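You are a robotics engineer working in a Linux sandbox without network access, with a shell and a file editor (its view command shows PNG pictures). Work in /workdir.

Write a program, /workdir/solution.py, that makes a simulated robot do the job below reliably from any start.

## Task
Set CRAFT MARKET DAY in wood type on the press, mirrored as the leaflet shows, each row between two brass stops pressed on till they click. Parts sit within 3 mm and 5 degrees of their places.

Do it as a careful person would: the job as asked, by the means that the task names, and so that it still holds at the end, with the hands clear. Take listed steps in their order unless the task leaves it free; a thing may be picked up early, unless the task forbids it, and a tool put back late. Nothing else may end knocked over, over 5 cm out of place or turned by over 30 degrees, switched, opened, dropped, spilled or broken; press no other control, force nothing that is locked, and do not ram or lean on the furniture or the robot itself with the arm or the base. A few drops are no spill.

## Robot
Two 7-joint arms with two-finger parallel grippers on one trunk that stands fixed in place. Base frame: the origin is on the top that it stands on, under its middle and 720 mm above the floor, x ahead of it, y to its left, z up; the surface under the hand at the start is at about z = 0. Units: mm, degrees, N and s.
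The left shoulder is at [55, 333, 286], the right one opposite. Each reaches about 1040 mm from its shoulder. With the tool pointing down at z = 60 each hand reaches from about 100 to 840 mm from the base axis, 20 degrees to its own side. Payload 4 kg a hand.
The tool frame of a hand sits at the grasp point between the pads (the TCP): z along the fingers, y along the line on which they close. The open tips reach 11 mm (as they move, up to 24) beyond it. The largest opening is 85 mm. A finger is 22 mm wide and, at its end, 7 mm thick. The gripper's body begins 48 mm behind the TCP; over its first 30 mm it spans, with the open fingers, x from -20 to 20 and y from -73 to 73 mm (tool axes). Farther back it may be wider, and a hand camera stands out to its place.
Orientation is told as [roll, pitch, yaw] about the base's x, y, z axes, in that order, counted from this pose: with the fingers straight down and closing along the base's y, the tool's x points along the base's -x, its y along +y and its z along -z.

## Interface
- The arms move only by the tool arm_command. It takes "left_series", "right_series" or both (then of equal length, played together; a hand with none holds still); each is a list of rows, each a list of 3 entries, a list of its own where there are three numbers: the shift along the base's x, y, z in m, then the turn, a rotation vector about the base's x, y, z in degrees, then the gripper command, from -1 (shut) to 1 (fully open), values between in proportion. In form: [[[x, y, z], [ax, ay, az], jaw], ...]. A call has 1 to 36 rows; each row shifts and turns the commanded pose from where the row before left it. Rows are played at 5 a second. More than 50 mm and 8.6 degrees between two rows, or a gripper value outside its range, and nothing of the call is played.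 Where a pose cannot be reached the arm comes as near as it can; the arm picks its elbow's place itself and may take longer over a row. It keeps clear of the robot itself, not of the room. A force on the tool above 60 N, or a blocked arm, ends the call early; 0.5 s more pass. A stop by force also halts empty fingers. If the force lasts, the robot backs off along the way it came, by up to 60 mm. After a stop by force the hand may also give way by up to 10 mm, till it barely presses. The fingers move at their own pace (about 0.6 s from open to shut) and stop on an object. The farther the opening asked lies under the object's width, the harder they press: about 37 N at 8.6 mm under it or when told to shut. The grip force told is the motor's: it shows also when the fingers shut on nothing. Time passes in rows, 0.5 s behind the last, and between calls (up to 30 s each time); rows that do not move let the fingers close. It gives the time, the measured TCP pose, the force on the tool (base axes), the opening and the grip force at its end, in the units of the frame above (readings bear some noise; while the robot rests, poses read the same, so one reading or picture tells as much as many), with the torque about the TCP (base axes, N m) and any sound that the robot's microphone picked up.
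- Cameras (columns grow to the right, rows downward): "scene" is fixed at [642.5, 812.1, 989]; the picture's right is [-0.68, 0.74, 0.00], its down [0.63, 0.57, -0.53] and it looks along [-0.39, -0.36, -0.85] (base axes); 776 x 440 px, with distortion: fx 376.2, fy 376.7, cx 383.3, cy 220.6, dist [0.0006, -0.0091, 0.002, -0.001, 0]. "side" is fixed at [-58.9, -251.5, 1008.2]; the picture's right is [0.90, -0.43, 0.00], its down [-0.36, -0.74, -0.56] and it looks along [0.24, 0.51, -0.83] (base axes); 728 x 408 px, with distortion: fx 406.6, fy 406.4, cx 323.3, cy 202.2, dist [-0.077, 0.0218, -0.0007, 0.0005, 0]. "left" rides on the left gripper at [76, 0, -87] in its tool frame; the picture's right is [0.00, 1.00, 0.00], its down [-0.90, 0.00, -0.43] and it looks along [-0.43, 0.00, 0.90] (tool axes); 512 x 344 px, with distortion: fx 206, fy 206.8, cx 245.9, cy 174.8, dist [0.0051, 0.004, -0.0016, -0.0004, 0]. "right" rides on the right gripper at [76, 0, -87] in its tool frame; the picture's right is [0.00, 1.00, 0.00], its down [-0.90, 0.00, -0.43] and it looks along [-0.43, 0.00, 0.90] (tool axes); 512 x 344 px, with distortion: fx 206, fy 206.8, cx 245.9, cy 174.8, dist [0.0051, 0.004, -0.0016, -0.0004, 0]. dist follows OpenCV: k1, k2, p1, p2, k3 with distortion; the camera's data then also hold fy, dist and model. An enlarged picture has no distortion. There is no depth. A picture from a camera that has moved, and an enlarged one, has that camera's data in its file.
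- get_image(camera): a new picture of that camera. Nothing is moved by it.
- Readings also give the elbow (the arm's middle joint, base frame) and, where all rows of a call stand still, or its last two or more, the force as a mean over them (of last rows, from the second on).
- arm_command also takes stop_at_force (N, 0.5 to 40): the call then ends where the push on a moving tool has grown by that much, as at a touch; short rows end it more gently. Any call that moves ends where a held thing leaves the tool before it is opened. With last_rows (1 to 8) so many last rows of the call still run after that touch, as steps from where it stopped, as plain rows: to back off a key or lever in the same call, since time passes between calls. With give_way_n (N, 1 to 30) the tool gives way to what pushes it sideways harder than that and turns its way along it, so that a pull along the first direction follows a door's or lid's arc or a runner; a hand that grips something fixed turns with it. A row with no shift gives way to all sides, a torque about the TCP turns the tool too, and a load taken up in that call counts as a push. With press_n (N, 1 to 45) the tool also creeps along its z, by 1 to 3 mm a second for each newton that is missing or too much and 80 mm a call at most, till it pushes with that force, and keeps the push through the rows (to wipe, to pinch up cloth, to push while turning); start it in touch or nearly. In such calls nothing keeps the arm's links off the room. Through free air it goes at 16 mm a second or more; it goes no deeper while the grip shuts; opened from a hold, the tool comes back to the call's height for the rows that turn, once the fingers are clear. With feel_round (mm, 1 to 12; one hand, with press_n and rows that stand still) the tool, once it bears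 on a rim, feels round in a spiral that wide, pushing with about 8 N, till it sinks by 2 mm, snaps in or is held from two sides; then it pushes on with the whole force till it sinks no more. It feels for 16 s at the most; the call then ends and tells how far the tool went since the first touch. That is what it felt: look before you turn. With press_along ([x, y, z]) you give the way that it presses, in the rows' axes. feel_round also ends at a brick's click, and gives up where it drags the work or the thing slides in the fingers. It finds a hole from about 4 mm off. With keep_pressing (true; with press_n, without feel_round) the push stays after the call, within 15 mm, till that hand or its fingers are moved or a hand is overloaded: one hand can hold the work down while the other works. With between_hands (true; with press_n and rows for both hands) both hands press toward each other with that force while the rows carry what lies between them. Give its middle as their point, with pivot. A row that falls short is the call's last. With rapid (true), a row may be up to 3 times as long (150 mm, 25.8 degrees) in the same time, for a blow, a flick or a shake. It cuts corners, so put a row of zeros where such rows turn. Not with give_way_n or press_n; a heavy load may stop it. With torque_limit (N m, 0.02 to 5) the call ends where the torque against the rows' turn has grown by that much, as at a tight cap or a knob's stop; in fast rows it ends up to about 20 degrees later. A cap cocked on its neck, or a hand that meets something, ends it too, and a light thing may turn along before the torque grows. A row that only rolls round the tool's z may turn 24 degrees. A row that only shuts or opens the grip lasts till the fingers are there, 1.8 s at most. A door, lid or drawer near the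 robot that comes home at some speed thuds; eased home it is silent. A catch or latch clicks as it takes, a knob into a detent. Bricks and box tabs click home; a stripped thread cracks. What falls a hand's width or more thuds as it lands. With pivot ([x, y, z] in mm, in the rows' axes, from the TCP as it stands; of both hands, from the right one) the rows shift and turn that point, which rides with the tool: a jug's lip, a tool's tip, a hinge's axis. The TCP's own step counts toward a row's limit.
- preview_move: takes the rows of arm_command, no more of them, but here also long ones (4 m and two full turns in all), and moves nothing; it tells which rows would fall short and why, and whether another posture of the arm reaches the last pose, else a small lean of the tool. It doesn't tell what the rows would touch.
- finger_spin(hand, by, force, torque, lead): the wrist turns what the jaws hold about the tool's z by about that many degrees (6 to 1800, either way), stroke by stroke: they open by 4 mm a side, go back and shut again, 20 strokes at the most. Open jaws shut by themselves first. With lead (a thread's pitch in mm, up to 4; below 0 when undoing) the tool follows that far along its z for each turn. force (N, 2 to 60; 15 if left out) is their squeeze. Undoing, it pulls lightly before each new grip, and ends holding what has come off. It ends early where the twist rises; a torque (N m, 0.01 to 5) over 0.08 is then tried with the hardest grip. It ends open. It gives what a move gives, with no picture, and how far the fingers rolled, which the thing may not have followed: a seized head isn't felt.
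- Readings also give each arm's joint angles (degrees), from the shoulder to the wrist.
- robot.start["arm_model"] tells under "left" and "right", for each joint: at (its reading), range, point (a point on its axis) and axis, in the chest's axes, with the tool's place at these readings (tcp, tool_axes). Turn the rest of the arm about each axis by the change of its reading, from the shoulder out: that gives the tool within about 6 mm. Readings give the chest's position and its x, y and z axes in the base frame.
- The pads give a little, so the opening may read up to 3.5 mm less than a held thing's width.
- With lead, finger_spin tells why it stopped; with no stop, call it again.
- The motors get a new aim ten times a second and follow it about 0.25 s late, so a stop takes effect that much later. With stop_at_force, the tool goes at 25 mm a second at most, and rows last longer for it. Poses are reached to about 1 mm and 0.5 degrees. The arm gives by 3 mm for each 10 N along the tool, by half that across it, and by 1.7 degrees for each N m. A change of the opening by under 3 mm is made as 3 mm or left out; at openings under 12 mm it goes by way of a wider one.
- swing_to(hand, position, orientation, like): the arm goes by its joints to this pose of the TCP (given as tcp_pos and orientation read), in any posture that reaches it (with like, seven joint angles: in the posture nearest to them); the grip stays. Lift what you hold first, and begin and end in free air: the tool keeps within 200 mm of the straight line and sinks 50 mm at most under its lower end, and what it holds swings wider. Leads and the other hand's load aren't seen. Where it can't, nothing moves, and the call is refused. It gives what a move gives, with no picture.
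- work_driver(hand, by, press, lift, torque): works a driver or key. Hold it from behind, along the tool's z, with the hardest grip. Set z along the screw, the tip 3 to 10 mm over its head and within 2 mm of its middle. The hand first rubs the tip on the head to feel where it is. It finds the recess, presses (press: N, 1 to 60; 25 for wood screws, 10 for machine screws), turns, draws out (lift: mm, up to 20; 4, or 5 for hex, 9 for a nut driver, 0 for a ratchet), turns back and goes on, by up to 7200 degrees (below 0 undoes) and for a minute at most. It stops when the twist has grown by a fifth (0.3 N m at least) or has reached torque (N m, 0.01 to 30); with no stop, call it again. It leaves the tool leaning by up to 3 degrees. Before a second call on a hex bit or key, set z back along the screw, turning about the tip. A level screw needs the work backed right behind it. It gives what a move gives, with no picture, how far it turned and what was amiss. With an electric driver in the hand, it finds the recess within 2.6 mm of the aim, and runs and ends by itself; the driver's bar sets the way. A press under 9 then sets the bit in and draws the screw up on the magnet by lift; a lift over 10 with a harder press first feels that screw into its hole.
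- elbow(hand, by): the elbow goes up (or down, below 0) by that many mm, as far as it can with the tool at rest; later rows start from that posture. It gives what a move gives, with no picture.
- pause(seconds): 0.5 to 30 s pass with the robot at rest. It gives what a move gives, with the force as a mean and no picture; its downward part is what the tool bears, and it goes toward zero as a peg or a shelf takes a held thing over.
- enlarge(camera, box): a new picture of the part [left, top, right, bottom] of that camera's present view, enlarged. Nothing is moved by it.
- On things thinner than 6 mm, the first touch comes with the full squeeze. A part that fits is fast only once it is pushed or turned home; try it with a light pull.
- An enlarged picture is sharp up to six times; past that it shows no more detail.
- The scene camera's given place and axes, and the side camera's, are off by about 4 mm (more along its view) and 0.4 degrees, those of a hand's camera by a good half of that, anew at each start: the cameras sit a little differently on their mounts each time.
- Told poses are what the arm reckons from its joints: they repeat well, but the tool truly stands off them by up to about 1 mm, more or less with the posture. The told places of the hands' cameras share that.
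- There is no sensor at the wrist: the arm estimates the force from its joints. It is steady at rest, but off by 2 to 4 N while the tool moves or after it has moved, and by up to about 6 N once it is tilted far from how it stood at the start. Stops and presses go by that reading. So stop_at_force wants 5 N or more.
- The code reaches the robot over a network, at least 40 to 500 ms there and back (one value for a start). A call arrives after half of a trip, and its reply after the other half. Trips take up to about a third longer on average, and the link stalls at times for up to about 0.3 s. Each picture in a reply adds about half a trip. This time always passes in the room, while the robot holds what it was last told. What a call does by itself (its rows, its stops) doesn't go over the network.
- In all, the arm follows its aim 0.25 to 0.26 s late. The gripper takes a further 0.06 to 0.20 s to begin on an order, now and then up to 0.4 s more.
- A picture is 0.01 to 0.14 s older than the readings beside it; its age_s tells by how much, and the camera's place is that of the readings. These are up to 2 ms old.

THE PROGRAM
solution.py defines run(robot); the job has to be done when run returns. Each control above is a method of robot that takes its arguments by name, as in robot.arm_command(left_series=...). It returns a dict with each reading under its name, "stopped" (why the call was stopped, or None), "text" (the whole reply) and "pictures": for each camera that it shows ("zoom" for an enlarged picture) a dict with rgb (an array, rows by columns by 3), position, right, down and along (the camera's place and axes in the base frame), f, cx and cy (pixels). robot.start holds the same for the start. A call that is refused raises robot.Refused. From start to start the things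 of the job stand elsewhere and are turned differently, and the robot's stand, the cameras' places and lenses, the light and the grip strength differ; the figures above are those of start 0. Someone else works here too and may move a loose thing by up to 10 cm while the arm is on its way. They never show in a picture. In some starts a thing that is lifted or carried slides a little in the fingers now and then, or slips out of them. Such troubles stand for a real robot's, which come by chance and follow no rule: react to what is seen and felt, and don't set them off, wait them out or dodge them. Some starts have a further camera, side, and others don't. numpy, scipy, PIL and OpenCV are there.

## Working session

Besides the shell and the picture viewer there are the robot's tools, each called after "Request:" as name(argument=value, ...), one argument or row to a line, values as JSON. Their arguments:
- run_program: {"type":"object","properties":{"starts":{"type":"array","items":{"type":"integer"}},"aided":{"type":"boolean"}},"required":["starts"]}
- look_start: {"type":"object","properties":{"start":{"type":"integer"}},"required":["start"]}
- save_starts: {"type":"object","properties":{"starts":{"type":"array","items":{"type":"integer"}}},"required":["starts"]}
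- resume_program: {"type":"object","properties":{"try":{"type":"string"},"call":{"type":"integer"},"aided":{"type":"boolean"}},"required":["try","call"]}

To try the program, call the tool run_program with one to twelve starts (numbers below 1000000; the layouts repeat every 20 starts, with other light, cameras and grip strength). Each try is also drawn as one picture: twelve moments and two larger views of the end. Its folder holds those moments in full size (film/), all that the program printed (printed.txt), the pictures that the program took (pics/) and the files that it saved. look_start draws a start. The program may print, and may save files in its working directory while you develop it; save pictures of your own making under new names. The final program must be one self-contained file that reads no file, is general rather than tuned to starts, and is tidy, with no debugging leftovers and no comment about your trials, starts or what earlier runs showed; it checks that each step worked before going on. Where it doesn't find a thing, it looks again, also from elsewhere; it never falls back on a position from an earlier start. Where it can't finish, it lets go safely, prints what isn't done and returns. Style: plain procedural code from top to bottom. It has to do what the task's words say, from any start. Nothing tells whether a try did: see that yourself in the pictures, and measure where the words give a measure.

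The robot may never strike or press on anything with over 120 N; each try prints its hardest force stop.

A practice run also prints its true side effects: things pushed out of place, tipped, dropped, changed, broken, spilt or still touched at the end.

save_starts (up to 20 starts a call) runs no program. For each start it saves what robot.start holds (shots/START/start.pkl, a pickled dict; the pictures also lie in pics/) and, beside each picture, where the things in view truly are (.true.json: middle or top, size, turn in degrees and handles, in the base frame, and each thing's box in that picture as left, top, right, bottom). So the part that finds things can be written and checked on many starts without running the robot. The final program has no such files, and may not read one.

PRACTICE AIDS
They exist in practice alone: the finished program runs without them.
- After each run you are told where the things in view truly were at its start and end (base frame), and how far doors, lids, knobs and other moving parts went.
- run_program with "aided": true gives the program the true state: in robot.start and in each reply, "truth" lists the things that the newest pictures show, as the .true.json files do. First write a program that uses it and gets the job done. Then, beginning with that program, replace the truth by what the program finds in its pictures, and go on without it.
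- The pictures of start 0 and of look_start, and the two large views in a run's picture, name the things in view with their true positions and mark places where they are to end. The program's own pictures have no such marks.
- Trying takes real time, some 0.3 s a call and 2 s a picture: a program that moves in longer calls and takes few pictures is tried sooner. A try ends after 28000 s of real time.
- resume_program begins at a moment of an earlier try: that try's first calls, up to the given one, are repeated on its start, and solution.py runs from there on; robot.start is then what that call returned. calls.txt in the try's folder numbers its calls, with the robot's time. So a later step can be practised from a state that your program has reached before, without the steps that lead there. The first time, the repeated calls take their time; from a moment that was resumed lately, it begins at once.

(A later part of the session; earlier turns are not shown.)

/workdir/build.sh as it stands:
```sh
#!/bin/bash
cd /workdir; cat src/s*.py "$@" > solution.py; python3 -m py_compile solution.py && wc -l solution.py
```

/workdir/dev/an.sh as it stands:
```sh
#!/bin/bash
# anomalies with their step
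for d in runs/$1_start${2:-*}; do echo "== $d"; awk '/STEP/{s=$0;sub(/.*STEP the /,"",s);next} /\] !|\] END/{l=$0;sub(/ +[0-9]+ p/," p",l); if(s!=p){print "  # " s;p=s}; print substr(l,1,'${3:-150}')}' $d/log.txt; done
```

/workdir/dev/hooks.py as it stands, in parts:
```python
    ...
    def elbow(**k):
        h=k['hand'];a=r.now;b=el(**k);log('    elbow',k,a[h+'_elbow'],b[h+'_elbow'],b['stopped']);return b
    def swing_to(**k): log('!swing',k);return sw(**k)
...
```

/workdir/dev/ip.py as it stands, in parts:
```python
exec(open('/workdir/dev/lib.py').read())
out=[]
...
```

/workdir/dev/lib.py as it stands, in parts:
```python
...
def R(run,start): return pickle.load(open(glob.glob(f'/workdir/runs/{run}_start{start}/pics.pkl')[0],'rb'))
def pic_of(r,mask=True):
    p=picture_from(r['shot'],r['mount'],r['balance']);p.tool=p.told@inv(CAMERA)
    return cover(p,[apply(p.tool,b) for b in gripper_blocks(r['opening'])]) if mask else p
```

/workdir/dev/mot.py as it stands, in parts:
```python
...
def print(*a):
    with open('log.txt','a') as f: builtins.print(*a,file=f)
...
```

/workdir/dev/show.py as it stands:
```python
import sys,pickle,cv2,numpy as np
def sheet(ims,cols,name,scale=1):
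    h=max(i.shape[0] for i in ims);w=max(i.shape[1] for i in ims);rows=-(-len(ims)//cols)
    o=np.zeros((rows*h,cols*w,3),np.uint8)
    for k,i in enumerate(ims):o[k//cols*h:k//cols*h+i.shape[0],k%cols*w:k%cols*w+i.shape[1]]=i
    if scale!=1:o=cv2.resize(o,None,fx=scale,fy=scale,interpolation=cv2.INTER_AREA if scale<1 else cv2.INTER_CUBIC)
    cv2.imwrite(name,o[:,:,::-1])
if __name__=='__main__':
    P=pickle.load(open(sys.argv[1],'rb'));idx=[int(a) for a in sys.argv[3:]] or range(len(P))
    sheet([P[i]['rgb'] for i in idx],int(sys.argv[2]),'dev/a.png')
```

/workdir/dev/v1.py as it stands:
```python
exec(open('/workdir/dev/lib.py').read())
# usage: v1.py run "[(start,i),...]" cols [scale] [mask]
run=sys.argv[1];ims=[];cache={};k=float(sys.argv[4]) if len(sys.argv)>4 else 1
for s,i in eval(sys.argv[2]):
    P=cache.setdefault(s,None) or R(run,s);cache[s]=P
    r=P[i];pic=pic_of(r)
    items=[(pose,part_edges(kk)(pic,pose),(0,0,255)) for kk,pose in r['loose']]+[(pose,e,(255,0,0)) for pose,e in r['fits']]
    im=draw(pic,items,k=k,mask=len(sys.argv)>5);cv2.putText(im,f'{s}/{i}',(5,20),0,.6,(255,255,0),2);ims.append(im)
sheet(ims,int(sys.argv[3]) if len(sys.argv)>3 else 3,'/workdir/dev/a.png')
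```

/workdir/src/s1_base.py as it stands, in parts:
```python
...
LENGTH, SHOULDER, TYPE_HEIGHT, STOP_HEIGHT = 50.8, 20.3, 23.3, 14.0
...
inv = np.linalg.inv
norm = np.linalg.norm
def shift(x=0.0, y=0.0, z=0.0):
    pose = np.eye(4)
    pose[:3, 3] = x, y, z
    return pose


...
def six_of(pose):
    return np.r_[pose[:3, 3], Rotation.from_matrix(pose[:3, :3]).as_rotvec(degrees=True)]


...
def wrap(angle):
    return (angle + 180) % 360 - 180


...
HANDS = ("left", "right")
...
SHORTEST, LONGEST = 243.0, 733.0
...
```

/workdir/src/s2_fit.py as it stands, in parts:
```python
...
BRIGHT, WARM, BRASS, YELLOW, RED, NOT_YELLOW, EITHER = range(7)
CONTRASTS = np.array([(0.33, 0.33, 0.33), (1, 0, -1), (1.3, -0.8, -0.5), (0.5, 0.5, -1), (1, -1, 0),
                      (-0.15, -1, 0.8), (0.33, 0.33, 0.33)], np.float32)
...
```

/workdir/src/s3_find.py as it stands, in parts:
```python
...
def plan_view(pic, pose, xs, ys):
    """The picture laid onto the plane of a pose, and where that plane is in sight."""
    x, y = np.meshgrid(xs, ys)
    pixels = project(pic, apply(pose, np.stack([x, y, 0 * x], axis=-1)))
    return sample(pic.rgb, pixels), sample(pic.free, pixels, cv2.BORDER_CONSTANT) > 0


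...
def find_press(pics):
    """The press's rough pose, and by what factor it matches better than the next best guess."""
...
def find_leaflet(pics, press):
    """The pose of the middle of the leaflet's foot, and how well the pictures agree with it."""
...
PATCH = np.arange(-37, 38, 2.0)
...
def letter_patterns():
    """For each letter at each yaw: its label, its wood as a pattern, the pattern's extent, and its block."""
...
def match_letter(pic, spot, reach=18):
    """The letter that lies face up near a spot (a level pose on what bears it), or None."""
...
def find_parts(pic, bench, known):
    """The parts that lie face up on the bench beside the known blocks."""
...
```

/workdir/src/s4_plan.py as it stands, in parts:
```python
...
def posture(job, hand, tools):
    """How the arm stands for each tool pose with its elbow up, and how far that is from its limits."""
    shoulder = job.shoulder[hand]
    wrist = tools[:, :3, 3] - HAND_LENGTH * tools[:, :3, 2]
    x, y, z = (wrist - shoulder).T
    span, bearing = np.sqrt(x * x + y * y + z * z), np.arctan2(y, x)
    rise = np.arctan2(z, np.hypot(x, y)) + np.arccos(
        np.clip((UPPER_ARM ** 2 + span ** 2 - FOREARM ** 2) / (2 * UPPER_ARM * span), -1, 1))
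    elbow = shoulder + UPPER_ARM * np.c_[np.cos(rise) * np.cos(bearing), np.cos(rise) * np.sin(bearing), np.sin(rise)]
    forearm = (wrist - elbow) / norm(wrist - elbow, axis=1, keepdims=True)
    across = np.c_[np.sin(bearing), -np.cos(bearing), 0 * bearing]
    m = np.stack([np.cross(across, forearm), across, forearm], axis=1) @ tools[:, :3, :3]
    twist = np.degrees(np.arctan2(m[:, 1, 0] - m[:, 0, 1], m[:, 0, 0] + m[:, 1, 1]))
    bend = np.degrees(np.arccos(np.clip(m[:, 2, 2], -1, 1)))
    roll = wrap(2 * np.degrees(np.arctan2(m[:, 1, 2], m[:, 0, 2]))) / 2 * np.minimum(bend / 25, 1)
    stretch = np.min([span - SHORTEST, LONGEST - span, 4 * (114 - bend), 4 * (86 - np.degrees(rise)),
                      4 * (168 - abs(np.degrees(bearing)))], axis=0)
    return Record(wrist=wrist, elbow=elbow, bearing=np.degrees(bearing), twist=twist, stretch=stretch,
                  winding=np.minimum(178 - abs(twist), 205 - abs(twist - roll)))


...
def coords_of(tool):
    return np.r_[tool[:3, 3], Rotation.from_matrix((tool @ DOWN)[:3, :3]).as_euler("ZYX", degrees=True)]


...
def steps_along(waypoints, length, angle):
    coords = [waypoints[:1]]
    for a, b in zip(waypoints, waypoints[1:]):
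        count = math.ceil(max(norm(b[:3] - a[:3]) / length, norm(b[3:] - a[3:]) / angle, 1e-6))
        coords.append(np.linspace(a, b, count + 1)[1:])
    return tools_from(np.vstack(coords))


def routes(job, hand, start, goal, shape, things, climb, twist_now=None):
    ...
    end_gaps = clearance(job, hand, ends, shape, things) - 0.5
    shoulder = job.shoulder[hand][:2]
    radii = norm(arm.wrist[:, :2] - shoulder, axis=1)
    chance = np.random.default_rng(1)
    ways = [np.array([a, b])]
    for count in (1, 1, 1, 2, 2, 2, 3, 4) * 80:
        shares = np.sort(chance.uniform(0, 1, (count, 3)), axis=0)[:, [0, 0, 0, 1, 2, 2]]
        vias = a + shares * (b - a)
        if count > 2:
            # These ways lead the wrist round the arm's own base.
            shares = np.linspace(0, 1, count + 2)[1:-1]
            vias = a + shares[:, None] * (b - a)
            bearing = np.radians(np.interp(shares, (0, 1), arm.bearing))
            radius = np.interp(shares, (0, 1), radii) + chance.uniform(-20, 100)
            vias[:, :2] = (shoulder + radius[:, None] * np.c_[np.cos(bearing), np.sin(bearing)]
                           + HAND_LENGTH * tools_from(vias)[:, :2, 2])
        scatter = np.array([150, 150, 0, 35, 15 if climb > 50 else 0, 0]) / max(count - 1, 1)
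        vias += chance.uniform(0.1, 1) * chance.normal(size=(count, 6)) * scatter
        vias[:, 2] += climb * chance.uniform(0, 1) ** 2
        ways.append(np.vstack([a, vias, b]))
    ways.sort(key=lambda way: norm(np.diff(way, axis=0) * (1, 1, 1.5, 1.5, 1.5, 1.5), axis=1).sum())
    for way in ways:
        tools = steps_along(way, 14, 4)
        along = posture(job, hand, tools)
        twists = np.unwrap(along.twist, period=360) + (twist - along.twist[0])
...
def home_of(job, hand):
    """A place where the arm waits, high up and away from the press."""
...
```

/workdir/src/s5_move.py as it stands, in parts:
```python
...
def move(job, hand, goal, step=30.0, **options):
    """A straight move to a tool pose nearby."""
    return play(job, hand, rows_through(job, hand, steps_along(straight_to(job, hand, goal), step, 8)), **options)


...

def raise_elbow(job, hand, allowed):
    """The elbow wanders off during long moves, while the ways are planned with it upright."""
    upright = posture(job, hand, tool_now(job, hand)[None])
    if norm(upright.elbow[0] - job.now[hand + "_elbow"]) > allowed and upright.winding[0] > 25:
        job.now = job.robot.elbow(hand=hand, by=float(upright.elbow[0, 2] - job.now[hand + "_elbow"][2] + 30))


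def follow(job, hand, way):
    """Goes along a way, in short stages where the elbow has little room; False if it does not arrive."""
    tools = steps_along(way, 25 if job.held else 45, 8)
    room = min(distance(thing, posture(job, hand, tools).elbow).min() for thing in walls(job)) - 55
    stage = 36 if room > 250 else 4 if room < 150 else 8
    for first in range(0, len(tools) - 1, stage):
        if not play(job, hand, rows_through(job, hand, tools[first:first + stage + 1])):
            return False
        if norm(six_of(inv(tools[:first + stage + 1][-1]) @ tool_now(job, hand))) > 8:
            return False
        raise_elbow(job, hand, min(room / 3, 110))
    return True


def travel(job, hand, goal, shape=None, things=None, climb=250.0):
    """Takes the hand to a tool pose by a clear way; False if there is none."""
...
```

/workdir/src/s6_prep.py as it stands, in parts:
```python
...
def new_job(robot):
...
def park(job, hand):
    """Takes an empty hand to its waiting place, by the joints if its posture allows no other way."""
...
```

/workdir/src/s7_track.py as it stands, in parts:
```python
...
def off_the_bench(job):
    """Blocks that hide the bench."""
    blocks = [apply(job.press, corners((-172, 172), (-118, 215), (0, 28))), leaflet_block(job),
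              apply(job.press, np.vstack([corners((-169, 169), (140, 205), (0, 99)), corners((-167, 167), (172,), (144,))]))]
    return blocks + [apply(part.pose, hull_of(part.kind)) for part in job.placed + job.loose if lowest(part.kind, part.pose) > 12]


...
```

View /workdir/dev/a.png

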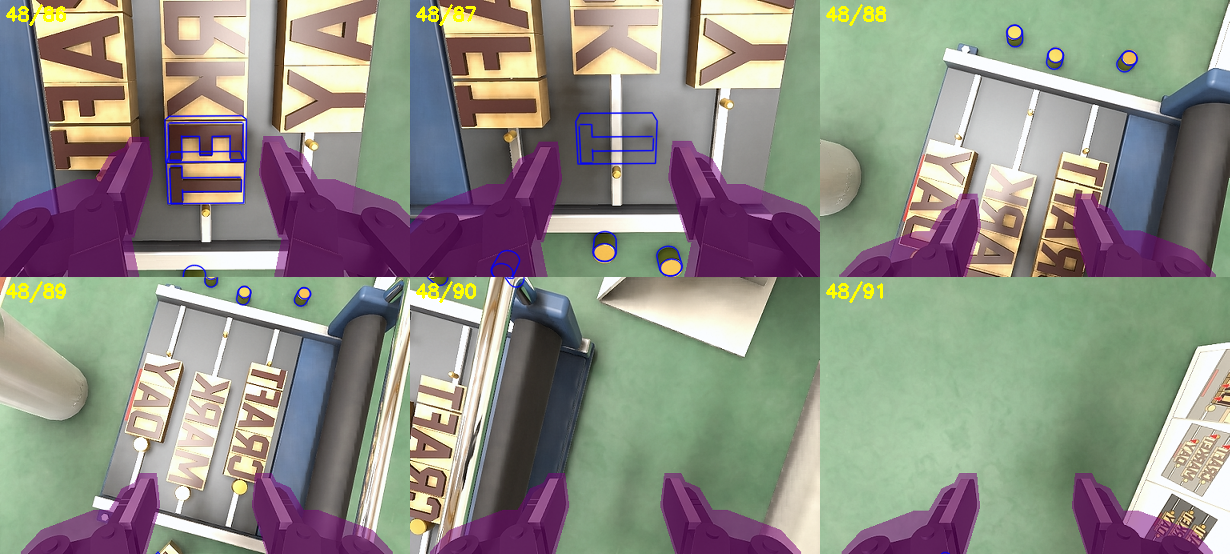

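```bash
cd /workdir && sed -n '/take_back the E/,$p' runs/018_start48/log.txt | grep -E "scan|STEP|picked|plan|match" | cut -c1-200 | head -50; python3 dev/v1.py 018 "[(48,92),(48,93),(48,94),(48,95),(48,96),(48,97),(48,98),(48,99),(48,100),(48,101),(48,102),(48,103)]" 4 0.6
```

```text
[ 679.8  520 p86] STEP the E of MARKET
[ 679.8  521 p86] !plan relay E left 3.13 50.8 [ -5.   0.  24. 180.  20.   0.] [ -66.   -0.   45. -180.   14.    0.] [236.   2.  27. 150.  20.   0.]
[ 690.5  528 p87]   picked True 50.8 [ 0.66  0.03 -0.51  0.11  0.1  -0.19]
[ 701.2  538 p87] STEP the E of MARKET
[ 701.2  539 p87] !plan relay T left 3.05 50.8 [ -3.   0.  28. 180.  10.   0.] [ -94.   -0.   47. -180.   10.   -0.] [237. 120.  31. 180.  10.   0.]
[ 714.5  547 p89]  scan [-91.  -0.  20.] True ['T'] 4 []
[ 716.5  549 p90]  scan [-0. -0. 20.] True ['T'] 4 [[-97.0, 260.0]]
[ 720.0  552 p91]  scan [-97. 260.  20.] True ['T'] 4 [[-175.0, 96.0]]
[ 723.7  554 p92]  scan [-480.   20.   20.] True ['T'] 4 [[-175.0, 96.0]]
[ 727.2  557 p93]  scan [-175.   96.   20.] True ['T'] 4 []
[ 736.6  562 p94]  scan [500.  -0.  20.] True ['T'] 4 []
[ 754.3  571 p95]  scan [ 250. -230.   20.] True ['T'] 4 []
[ 769.9  580 p96]  scan [-250. -230.   20.] True ['T'] 4 []
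[ 769.9  580 p96] ! picked False 58.9 [-0.  0.  0.  0.  0.  0.]
[ 769.9  580 p96] STEP the E of MARKET
[ 769.9  580 p96]  plan E left 0.67 50.8 [ -2.   0.  26. 180.  10.   0.] [242.   1.  26. 151.  10.   0.] [-65.   0.  46. 180.  10.   0.]
[ 792.6  592 p97]   picked True 50.8 [0.12 0.02 1.01 0.05 0.06 0.01]
[ 806.9  605 p100] STEP the T of MARKET
[ 810.2  608 p101]  scan [-0. -0. 20.] True ['T'] 3 [[135.0, 258.0], [203.0, 30.0]]
[ 813.7  611 p102]  scan [135. 258.  20.] True ['T'] 3 [[203.0, 30.0]]
[ 823.5  616 p103]  scan [203.  30.  20.] True ['T'] 3 []
[ 829.4  620 p104]  scan [-480.   20.   20.] True ['T'] 3 []
[ 836.8  624 p105]  scan [500.  -0.  20.] True ['T'] 3 []
[ 851.1  634 p106]  scan [ 250. -230.   20.] True ['T'] 3 []
[ 856.7  638 p107]  scan [-250. -230.   20.] True ['T'] 3 []
[ 863.0  642 p108]  scan [330. 110.  20.] True ['T'] 3 [[233.0, 36.0]]
[ 870.3  646 p109]  scan [ 330. -120.   20.] True ['T'] 3 [[237.0, 16.0], [233.0, 36.0]]
[ 886.3  655 p110]  scan [   0. -200.   20.] True ['T'] 3 [[237.0, 16.0], [233.0, 36.0]]
[ 896.8  662 p111]  scan [-340. -120.   20.] True ['T'] 3 [[237.0, 16.0], [233.0, 36.0]]
[ 901.0  664 p112]  scan [-340.   70.   20.] True ['T'] 3 [[237.0, 16.0], [233.0, 36.0]]
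[ 904.7  667 p113]  scan [-0. -0. 20.] True ['T'] 3 [[-135.0, 254.0], [193.0, 10.0], [237.0, 16.0], [233.0, 36.0]]
[ 910.1  670 p114]  scan [-135.  254.   20.] True ['T'] 3 [[193.0, 10.0], [237.0, 16.0], [233.0, 36.0]]
[ 910.1  671 p114] !plan None T
```

View /workdir/dev/a.png

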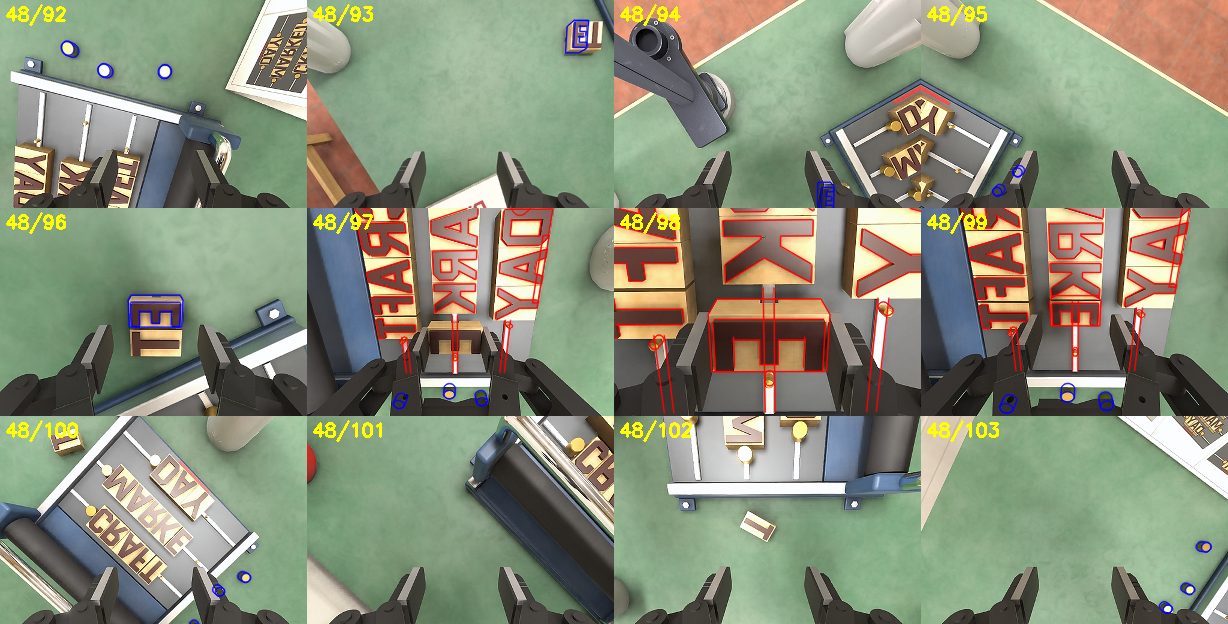

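```bash
cd /workdir && cat > dev/g1.py <<'EOF'
exec(open('/workdir/dev/lib.py').read())
P=R('018',48);ims=[]
for i in (93,96,100,102,107,108):
    r=P[i];pic=pic_of(r);job=Record(press=r['press'],leaflet=r['leaflet'],placed=[Record(kind=k,pose=p) for k,p in r['placed']],loose=[Record(kind=k,pose=p) for k,p in r['loose']])
    parts=find_parts(pic,job.press,off_the_bench(job));print(i,[(p.kind,six_of(inv(job.press)@p.pose).round(),round(p.share,2),round(getattr(p,'score',0),2)) for p in parts])
    spot=job.press@shift(213,17)
    labels, patterns, extents, blocks = letter_patterns();reach=18
    grid = np.arange(PATCH[0] - reach, PATCH[-1] + reach + 1, 2.0)
    rgb, seen = plan_view(pic, spot @ shift(z=TYPE_HEIGHT - 1), np.repeat(grid, 2) + np.tile((-0.5, 0.5), len(grid)), np.repeat(grid, 2) + np.tile((-0.5, 0.5), len(grid)))
    ims.append(cv2.resize(np.uint8(rgb.clip(0,255)),None,fx=3,fy=3,interpolation=cv2.INTER_NEAREST))
    rgb = cv2.resize(rgb * seen[..., None], (len(grid),) * 2, interpolation=cv2.INTER_AREA)
    yellow, warm = (np.lib.stride_tricks.sliding_window_view(image, (len(PATCH),) * 2).reshape(-1, len(PATCH) ** 2) for image in (rgb @ CONTRASTS[YELLOW], np.clip((rgb[..., 0] - rgb[..., 1]) / 8, 0, 1)))
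    variation = yellow ** 2 @ extents - (yellow @ extents) ** 2 / extents.sum(0)
    a=(yellow @ patterns) / np.sqrt(np.maximum(variation, 0) + 2000);b=warm @ blocks - 1;s=a+b
    for c in np.argsort(-s.max(0))[:3]: k=s[:,c].argmax();print('   ',labels[c],a[k,c].round(2),b[k,c].round(2))
    m=match_letter(pic,spot);print('   match',m and (m.kind,m.share,m.score), 'balance',r['balance'])
    print(rgb[28,16:40:2].astype(int).tolist())
sheet(ims,3,'dev/a.png')
EOF
python3 dev/g1.py
```

```text
93 [('E', array([244.,  -0.,  -0.,  -0.,   0., -29.]), 0.89, np.float32(1.32))]
    ('T', 66) 0.47 -0.18
    ('C', 240) 0.36 -0.07
    ('D', 60) 0.34 -0.06
   match None balance [1.05 0.99 0.96]
[[37, 49, 60], [70, 82, 72], [101, 117, 97], [115, 133, 107], [229, 224, 196], [254, 251, 227], [209, 186, 168], [135, 92, 82], [135, 94, 84], [164, 142, 109], [257, 249, 212], [257, 252, 227]]
96 [('E', array([242.,  -0.,   0.,  -0.,  -0., -30.]), 0.94, np.float32(1.61))]
    ('T', 330) 0.83 -0.07
    ('T', 336) 0.76 -0.08
    ('T', 324) 0.72 -0.07
   match ('T', 0.776595744680851, np.float32(1.5392354)) balance [0.98 0.99 1.02]
[[84, 101, 83], [89, 107, 86], [83, 100, 81], [84, 93, 68], [250, 230, 164], [243, 202, 138], [93, 60, 43], [91, 59, 52], [85, 57, 48], [218, 181, 126], [244, 204, 140], [238, 198, 135]]
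100 [('stop', array([-218.,  -47.,    0.,   -0.,    0.,   -0.]), 0.94, 0)]
    ('E', 324) 0.34 -0.25
    ('E', 330) 0.34 -0.24
    ('F', 330) 0.37 -0.29
   match None balance [0.98 0.99 1.02]
[[65, 67, 47], [88, 76, 49], [106, 88, 54], [237, 236, 219], [251, 253, 235], [250, 251, 198], [107, 84, 52], [158, 122, 117], [159, 122, 116], [249, 247, 228], [250, 252, 234], [220, 227, 197]]
102 []
    ('E', 330) 0.41 -0.55
    ('E', 336) 0.39 -0.55
    ('F', 330) 0.34 -0.51
   match None balance [0.98 0.99 1.02]
[[118, 138, 113], [116, 131, 109], [109, 121, 100], [124, 122, 93], [251, 252, 248], [251, 253, 221], [238, 233, 187], [170, 137, 128], [166, 132, 123], [246, 246, 218], [250, 252, 230], [251, 252, 228]]
107 []
    ('F', 150) 0.31 -0.32
    ('F', 156) 0.28 -0.31
    ('E', 240) 0.49 -0.53
   match None balance [0.98 0.99 1.02]
[[0, 0, 0], [86, 100, 81], [114, 129, 105], [115, 123, 98], [250, 253, 241], [251, 252, 227], [209, 194, 172], [176, 144, 134], [169, 140, 123], [251, 252, 210], [251, 252, 227], [251, 253, 233]]
108 []
    ('F', 60) 0.43 -0.43
    ('F', 54) 0.41 -0.42
    ('F', 48) 0.4 -0.42
   match None balance [0.98 0.99 1.02]
[[0, 0, 0], [0, 0, 0], [0, 0, 0], [0, 0, 0], [0, 0, 0], [0, 0, 0], [99, 81, 59], [120, 81, 73], [110, 75, 61], [241, 232, 181], [250, 244, 180], [250, 246, 184]]
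```

View /workdir/dev/a.png

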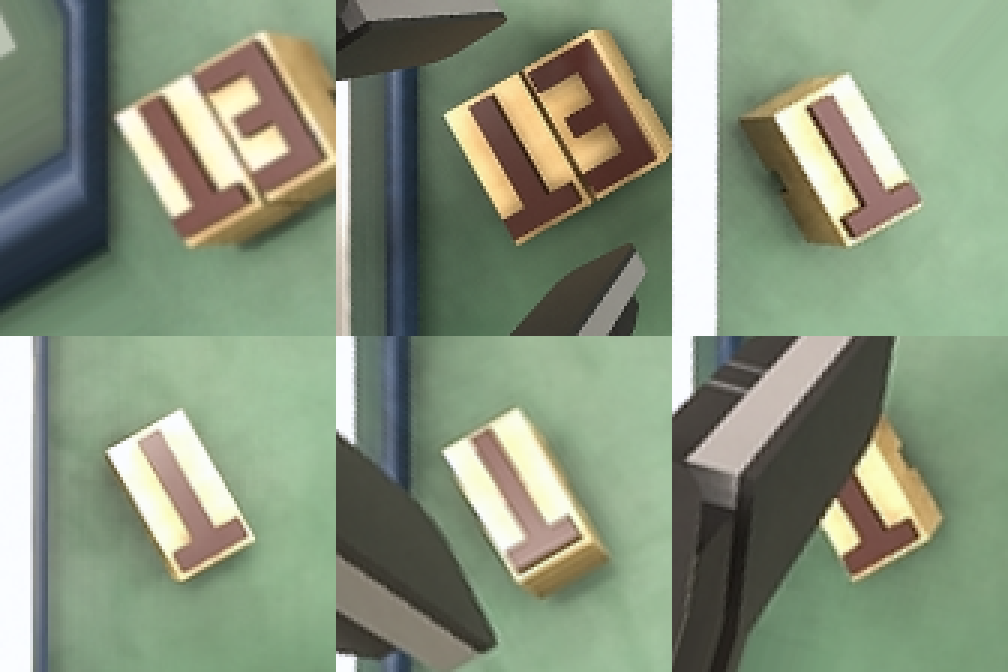

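```bash
cd /workdir && sed -n '/STEP the left stop of DAY/,$p' runs/018_start52/log.txt | cut -c1-330 | head -16; for s in 47 53; do sed -n '/STEP the left stop of DAY/,$p' runs/018_start$s/log.txt | cut -c1-200 | head -30; done; dev/an.sh 018 45 170 | awk '!/preview/' | tail -32
```

```text
[ 873.6  657 p96] STEP the left stop of DAY
[ 873.6  657 p96]  plan stop left 4.73 20 [14.  0. 30.  0. 50.  0.] [-226. -145.   30. -120.   50.   -0.] [-83. -72.  55. 180.  50.   0.]
[ 879.0  660 p96]    travel left [-226. -145.   91. -120.   50.   -0.] True [-127.   44.  -11.  124.  -22.   59.  165.] 
[ 882.7  662 p97]     play left {'stop_at_force': 8} [0.46 0.85 0.7 ] [0.4, 0.9, -0.4] 27.9 []
[ 885.5  665 p97]   picked True 19.6 [-0.01  0.15 -0.4   0.26  0.01  0.07]
[ 887.9  667 p97]    travel left [-83. -72.  91. 180.  50.   0.] True [-96.  48. -36. 132.   4.  52. 146.] 0
[ 887.9  669 p99]     held [ 0.94  0.12 -0.14  0.03  0.16 -0.  ] 0.69
[ 887.9  669 p99]     fit [ 0.52  0.44 -1.05  0.28 -0.56  0.05] 0.76
[ 887.9  669 p99]     fit [ 0.2  -0.23 -0.25  0.05  0.03  0.06] 0.91
[ 887.9  669 p99]   sight [-2.47 -0.24 -2.28 -0.35  0.59 -0.05] in hand [-0.81  0.26 -1.07  0.23  0.17  0.05]
[ 887.9  669 p99] ! deliver None
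[ 887.9  669 p99] ! free_hand True [-82. -73.  91. 180.  50.  -0.]
[ 897.9  681 p99]     elbow {'hand': 'left', 'by': 131.82273074373256} [102.0, 694.0, 493.0] [224.0, 570.0, 590.0] None
[ 903.4  684 p99]    travel left [-167. -187.   91.  120.   50.    0.] True [ -63.   43.  -14.  130. -153.  -62.   -6.] 0
[ 907.7  688 p99]     play left {'stop_at_force': 6} [ -87.98 -116.23  -21.73] [-1.2, 0.1, -2.7] 19.6 ['stopped in row 13 (left hand): the force on the tool changed']
[ 916.2  694 p99]     elbow {'hand': 'left', 'by': 120.08697661307178} [287.0, 480.9, 605.9] [169.9, 337.0, 692.1] None
[1205.7  912 p124] STEP the left stop of DAY
[1205.7  912 p124]  plan stop left 4.3 20 [14.  0. 30.  0. 50.  0.] [-221. -153.   30.  105.   50.    0.] [-83. -72.  55. 180.  50.   0.]
[1215.2  917 p124]     elbow {'hand': 'left', 'by': 161.83096757917247} [442.0, 352.0, 462.0] [299.1, 495.2, 589.8] None
[1218.3  917 p124]    travel left [-221. -153.   91.  105.   50.    0.] True [ -34.   44.   15.  124.   18.   58. -162.] 
[1222.7  920 p125]     play left {'stop_at_force': 8} [-0.64 -1.61  0.42] [-1.0, -0.4, -2.4] 28.0 []
[1225.8  922 p125]   picked True 19.6 [ 0.38  0.06 -0.05  0.18 -0.12 -0.16]
[1235.2  932 p125]     elbow {'hand': 'left', 'by': 118.00033208138518} [343.1, 546.2, 509.9] [191.0, 588.0, 591.0] None
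[1239.8  934 p125]    travel left [-83. -72.  91. 180.  50.   0.] True [-56.  42.  18. 133. 153. -60.  11.] 0
[1239.8  935 p127]     held [ 0.46  0.03 -0.14 -0.1   0.35 -0.  ] 0.7
[1239.8  935 p127]     fit [ 0.1   0.6  -0.81  0.07 -0.41  0.05] 0.79
[1239.8  935 p127]     fit [-0.09 -0.28  0.38  0.07  0.02  0.04] 0.8
[1239.8  935 p127]   sight [-1.19  0.4  -0.94 -0.01  0.56 -0.08] in hand [-0.22  0.14 -0.4   0.25  0.23 -0.09]
[1244.1  938 p127]     play left {'stop_at_force': 8} [-2.18  0.29 10.75] [-0.8, -0.5, -2.8] 19.6 []
[1248.8  942 p127]     play left {'press_n': 9} [-1.08 -0.02  1.25] [-0.4, 3.1, 10.3] 19.6 ['heard: snap']
[1257.0  946 p127]    travel left [-358.   97.  310.  -40.    0.    0.] True [  -9.   24.   60.   87.  160.  -81. -159.] 
[1257.0  946 p127] END
[1060.6  827 p121] STEP the left stop of DAY
[1060.6  827 p121]  plan stop left 4.4 20 [14.  0. 30.  0. 50.  0.] [-113. -169.   30.   75.   50.    0.] [-83. -72.  55. 180.  50.   0.]
[1065.0  829 p121]    travel left [-113. -169.   91.   75.   50.    0.] True [  23.   46.   38.  137.   -4.   49. -144.] 
[1068.7  832 p122]     play left {'stop_at_force': 8} [-0.74 -0.41  0.61] [2.3, -1.0, -0.5] 27.9 []
[1071.0  834 p122]   picked True 19.7 [ 0.15  0.08  0.46 -0.02  0.02  0.36]
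[1079.2  843 p122]     elbow {'hand': 'left', 'by': 118.4157553516095} [367.0, 515.0, 506.0] [222.9, 572.9, 588.0] None
[1083.1  844 p122]    travel left [-83. -72.  91. 180.  50.   0.] True [-49.  42.  17. 130. 147. -64.   6.] 0
[1083.1  845 p124]     held [ 0.57  0.36 -0.09 -0.06  0.12  0.  ] 0.71
[1083.1  845 p124]     fit [ 1.37 -0.16  0.81  0.18 -0.34  0.1 ] 0.81
[1083.1  845 p124]     fit [-0.1   0.04 -0.22  0.01 -0.    0.04] 0.85
[1083.1  845 p124]   sight [-0.21  0.77  0.51 -0.26  0.28  0.21] in hand [-0.35  0.47  0.05  0.02  0.14  0.4 ]
[1086.3  848 p124]     play left {'stop_at_force': 8} [-2.26 -0.3  11.24] [3.3, 0.2, 1.1] 19.7 []
[1090.5  851 p124]     play left {'press_n': 9} [-0.16  0.2   2.04] [3.3, 0.9, 10.0] 19.7 []
[1098.4  857 p124]     elbow {'hand': 'left', 'by': 116.56909440907816} [294.1, 139.0, 579.0] [246.9, 304.0, 662.1] None
[1101.1  857 p124]    travel left [-68. -75.  72. -90. -20.  -0.] True [  10.   26.   23.  140.  171.  -36. -159.] 
[1103.8  859 p124]     play left {'press_n': 25} [13.74 -2.3   9.94] [1.1, 0.3, 27.7] 0.0 ['heard: snap']
[1107.2  862 p124]     elbow {'hand': 'left', 'by': 68.99854305052224} [271.2, 353.9, 648.9] [178.9, 395.1, 684.0] None
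[1109.5  862 p124]    travel left [-360.   46.  310.  -40.    0.    0.] True [ -26.   18.   34.   86.  170.  -78. -170.] 
[1109.5  862 p124] END
[ 383.0 p41] ! deliver None
[ 383.0 p41] ! free_hand True [ -40.   71.   89. -180.   20.    0.]
[ 397.2 p41] !  travel left [112.  45.  92. -30.  20.  -0.] False [-71.  36.  -6. 111. -17.  46. 139.] 
  # M of MARKET
[ 497.6 p55] !match_any ['D', 'A', 'Y'] [ 316. -122.   22.] [52, 53, 54] None
  # A of MARKET
[ 583.6 p62] ! seat_letter False
  # K of MARKET
[ 667.1 p72] ! seat_letter False
  # A of DAY
[ 810.2 p90] !plan relay A left 3.55 39 [  0.   2.  28. -90. -10.   0.] [ 295. -110.   28.  -84.  -10.    0.] [240.  82.  28. -90. -10.   0.]
  # Y of DAY
[ 923.0 p99] !  travel left [-239. -230.  112. -120.   10.    0.] False [ -68.   15.   12.  136. -176.  -37.   31.] 
[ 930.9 p99] !  travel left [-239. -230.  112. -120.   10.    0.] False [ -81.   23.  -45.   84. -164.  -79.  165.] 
[ 930.9 p99] !  travel left [-258. -234.  104. -135.   20.    0.] False [ -81.   23.  -45.   84. -164.  -79.  165.] 
[ 930.9 p99] !  travel left [-258. -234.  104. -135.   20.    0.] False [ -81.   23.  -45.   84. -164.  -79.  165.] 
[ 930.9 p99] !  travel left [-268. -243.   93. -135.   30.    0.] False [ -81.   23.  -45.   84. -164.  -79.  165.] 
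[ 930.9 p99] !  travel left [-268. -243.   93. -135.   30.    0.] False [ -81.   23.  -45.   84. -164.  -79.  165.] 
[ 930.9 p99] !  travel left [-239. -230.  112. -120.   10.    0.] False [ -81.   23.  -45.   84. -164.  -79.  165.] 
[ 930.9 p99] !  travel left [-239. -230.  112. -120.   10.    0.] False [ -81.   23.  -45.   84. -164.  -79.  165.] 
[ 930.9 p99] !  travel left [-258. -234.  104. -135.   20.    0.] False [ -81.   23.  -45.   84. -164.  -79.  165.] 
[ 930.9 p99] !  travel left [-258. -234.  104. -135.   20.    0.] False [ -81.   23.  -45.   84. -164.  -79.  165.] 
[ 930.9 p99] !  travel left [-254. -214.  112. -150.   10.    0.] False [ -81.   23.  -45.   84. -164.  -79.  165.] 
[ 930.9 p99] !  travel left [-254. -214.  112. -150.   10.    0.] False [ -81.   23.  -45.   84. -164.  -79.  165.] 
[1015.8 p106] !  travel left [-284. -288.  231. -120.   20.    0.] False [ -69.   19.  -27.   85. -171.  -78.  172.] 
[1015.8 p106] !  travel left [-284. -288.  231. -120.   20.    0.] False [ -69.   19.  -27.   85. -171.  -78.  172.] 
[1015.8 p106] !  travel left [-323. -303.  216. -135.   30.    0.] False [ -69.   19.  -27.   85. -171.  -78.  172.] 
[1015.8 p106] !  travel left [-323. -303.  216. -135.   30.    0.] False [ -69.   19.  -27.   85. -171.  -78.  172.] 
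[1015.8 p106] !  travel left [-276. -330.  216. -105.   30.    0.] False [ -69.   19.  -27.   85. -171.  -78.  172.] 
[1015.8 p106] !  travel left [-276. -330.  216. -105.   30.    0.] False [ -69.   19.  -27.   85. -171.  -78.  172.] 
[1042.9 p109] !plan None Y
[1050.5 p109] END
```

```bash
cd /workdir && cp -r src src_018 && python3 - <<'EOF'
import re
def sub(f,a,b,n=1):
    s=open('src/'+f).read();assert s.count(a)>=1,(f,a);open('src/'+f,'w').write(s.replace(a,b) if n==0 else s.replace(a,b,n))
sub('s4_plan.py','''    roll = wrap(2 * np.degrees(np.arctan2(m[:, 1, 2], m[:, 0, 2]))) / 2 * np.minimum(bend / 25, 1)
    stretch = np.min([span - SHORTEST, LONGEST - span, 4 * (114 - bend), 4 * (86 - np.degrees(rise)),
                      4 * (168 - abs(np.degrees(bearing)))], axis=0)
''','''    roll = np.degrees(np.arctan2(-m[:, 1, 2], -m[:, 0, 2]))
    # A hand that comes into line with the forearm lets the wrist flip over.
    droop = np.degrees(np.arctan2(-m[:, 0, 2], m[:, 2, 2]))
    stretch = np.min([span - SHORTEST, LONGEST - span, 4 * (114 - bend), 4 * (droop - 11),
                      4 * (86 - np.degrees(rise)), 4 * (168 - abs(np.degrees(bearing)))], axis=0)
''')
sub('s4_plan.py','''        count = math.ceil(max(norm(b[:3] - a[:3]) / length, norm(b[3:] - a[3:]) / angle, 1e-6))
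''','''        turning = math.hypot(abs(b[3] - a[3]) + abs(b[5] - a[5]), b[4] - a[4])
        count = math.ceil(max(norm(b[:3] - a[:3]) / length, turning / angle, 1e-6))
''')
sub('s4_plan.py','''        if count > 2:
            # These ways lead the wrist round the arm's own base.
            shares = np.linspace(0, 1, count + 2)[1:-1]
            vias = a + shares[:, None] * (b - a)
            bearing = np.radians(np.interp(shares, (0, 1), arm.bearing))
            radius = np.interp(shares, (0, 1), radii) + chance.uniform(-20, 100)
''','''        if count > 2:
            shares = np.linspace(0, 1, count + 2)[1:-1]
            vias = a + shares[:, None] * (b - a)
        vias[:, 4:] *= np.clip(chance.uniform(-0.3, 1.7), 0, 1)
        if count > 2:
            # These ways lead the wrist round the arm's own base.
            bearing = np.radians(np.interp(shares, (0, 1), arm.bearing))
            radius = np.interp(shares, (0, 1), radii) + chance.uniform(-20, 100)
''')
sub('s5_move.py','''        job.now = job.robot.elbow(hand=hand, by=float(upright.elbow[0, 2] - job.now[hand + "_elbow"][2] + 30))
''','''        sunk = upright.elbow[0, 2] - job.now[hand + "_elbow"][2]
        job.now = job.robot.elbow(hand=hand, by=float(np.clip(sunk + 30, 30, 400)))
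''')
sub('s5_move.py','''def raise_elbow(''','''def is_flipped(job, hand):
    """Whether the upper arm or the wrist has turned over, which leaves them too little room to move."""
    angles = job.now[hand + "_joint angles"]
    return max(abs(angles[2]), abs(angles[4])) > 115


def raise_elbow(''')
sub('s5_move.py','''    stage = 36 if room > 250 else 4 if room < 150 else 8
''','''    stage = 4 if room < 150 or is_flipped(job, hand) else 8 if room < 250 else 18
''')
EOF
cat > dev/t_swing.py <<'EOF'


def run(robot):
    job = new_job(robot)
    job.press, _ = find_press(job.views)
    job.leaflet, _ = find_leaflet(job.views, job.press)
    for hand in HANDS:
        job.home[hand] = home_of(job, hand)
    h='left';park(job,h);home=job.home[h];b=posture(job,h,home[None]).bearing[0]*job.base_sign[h]
    def sw(like,p):
        t=job.now['clock']
        try:
            job.now=robot.swing_to(hand=h,position=p[:3,3].tolist(),orientation=[0.,0.,float(coords_of(p)[3])],like=like)
            print(round(t,1),job.now['clock'],job.now[h+'_joint angles'],job.now[h+'_elbow']);return True
        except robot.Refused as e: print('refused',e)
    print(job.now[h+'_joint angles'])
    for radius,z,same in((240,200,False),(240,200,True),(300,200,False)):
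        for k in range(3):
            if sw([float(b)-20,19,-25,85,-172,-78,173],home): break
        t=home.copy();d=home[:2,3]-job.shoulder[h][:2];t[:2,3]=job.shoulder[h][:2]+d/norm(d)*radius;t[2,3]=z
        print('travel',travel(job,h,t),job.now[h+'_joint angles'])
        sw([float(b),0,0,105,0,75,0],t if same else home)
        travel(job,h,home)
EOF
./build.sh dev/t_swing.py
```

```text
1800 solution.py
```

Request:
run_program(
  starts=[2],
)

```text
start 2: the program ran to its end; ended at 66 s after 24 calls; force stops 0; side effects: none; picture: runs/020_start2/film.png
truly, at the start (base frame, mm): wooden letter c middle [91.0, 731.0, 12.0], turned 137.0 degrees; wooden letter r middle [373.0, -133.0, 12.0], turned -91.0 degrees; wooden letter a middle [360.0, 608.0, 12.0], turned -83.0 degrees; wooden letter f middle [235.0, -93.0, 12.0], turned -119.0 degrees; wooden letter t middle [92.0, 614.0, 12.0], turned -70.0 degrees; wooden letter m middle [119.0, 52.0, 12.0], turned -90.0 degrees; wooden letter a middle [319.0, 799.0, 12.0], turned -103.0 degrees; wooden letter r middle [258.0, 1.0, 12.0], turned -25.0 degrees; wooden letter k middle [296.0, 715.0, 12.0], turned -125.0 degrees; wooden letter e middle [369.0, -9.0, 12.0], turned -58.0 degrees; wooden letter t middle [268.0, 635.0, 12.0], turned -90.0 degrees; wooden letter d middle [408.0, 117.0, 12.0], turned -70.0 degrees; wooden letter a middle [194.0, 76.0, 12.0], turned -107.0 degrees; wooden letter y middle [193.0, 624.0, 12.0], turned -57.0 degrees; brass stop middle [136.0, 146.0, 7.0], turned -147.0 degrees; brass stop middle [260.0, 117.0, 7.0], turned -83.0 degrees
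truly, at the end (base frame, mm): wooden letter c middle [91.0, 731.0, 12.0], turned 137.0 degrees; wooden letter r middle [373.0, -133.0, 12.0], turned -91.0 degrees; wooden letter a middle [360.0, 608.0, 12.0], turned -83.0 degrees; wooden letter f middle [235.0, -93.0, 12.0], turned -119.0 degrees; wooden letter t middle [92.0, 614.0, 12.0], turned -70.0 degrees; wooden letter m middle [119.0, 52.0, 12.0], turned -90.0 degrees; wooden letter a middle [319.0, 799.0, 12.0], turned -103.0 degrees; wooden letter r middle [258.0, 1.0, 12.0], turned -25.0 degrees; wooden letter k middle [296.0, 715.0, 12.0], turned -125.0 degrees; wooden letter e middle [369.0, -9.0, 12.0], turned -58.0 degrees; wooden letter t middle [268.0, 635.0, 12.0], turned -90.0 degrees; wooden letter d middle [408.0, 117.0, 12.0], turned -70.0 degrees; wooden letter a middle [194.0, 76.0, 12.0], turned -107.0 degrees; wooden letter y middle [193.0, 624.0, 12.0], turned -57.0 degrees; brass stop middle [136.0, 146.0, 7.0], turned -147.0 degrees; brass stop middle [260.0, 117.0, 7.0], turned -83.0 degrees
[-67.4, 16.9, 3.8, 85.7, -1.1, 77.4, 1.6]
5.1 16.5 [-88.4, 19.1, -25.9, 85.0, -171.6, -77.9, 172.1] [58.0, 464.9, 684.1]
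travel True [-142.7, 3.7, -74.2, 128.0, -175.4, -51.1, 175.7]
19.6 29.9 [-62.8, 16.9, 10.1, 85.9, -2.9, 77.5, 3.2] [112.2, 441.9, 688.0]
30.9 43.9 [-88.8, 19.1, -26.3, 85.0, -171.6, -77.8, 172.2] [57.0, 465.1, 684.0]
travel True [-141.0, 3.4, -72.2, 127.9, -175.6, -51.3, 175.8]
refused it found no way there; nothing moved
51.7 53.2 [-89.8, 19.3, -27.8, 85.0, -171.1, -77.9, 171.4] [53.8, 465.9, 684.0]
travel True [-121.8, 15.9, -62.0, 119.6, -162.5, -54.1, 160.2]
55.0 65.0 [-62.2, 17.0, 11.1, 85.8, -3.5, 77.6, 3.5] [113.0, 442.0, 688.0]
```

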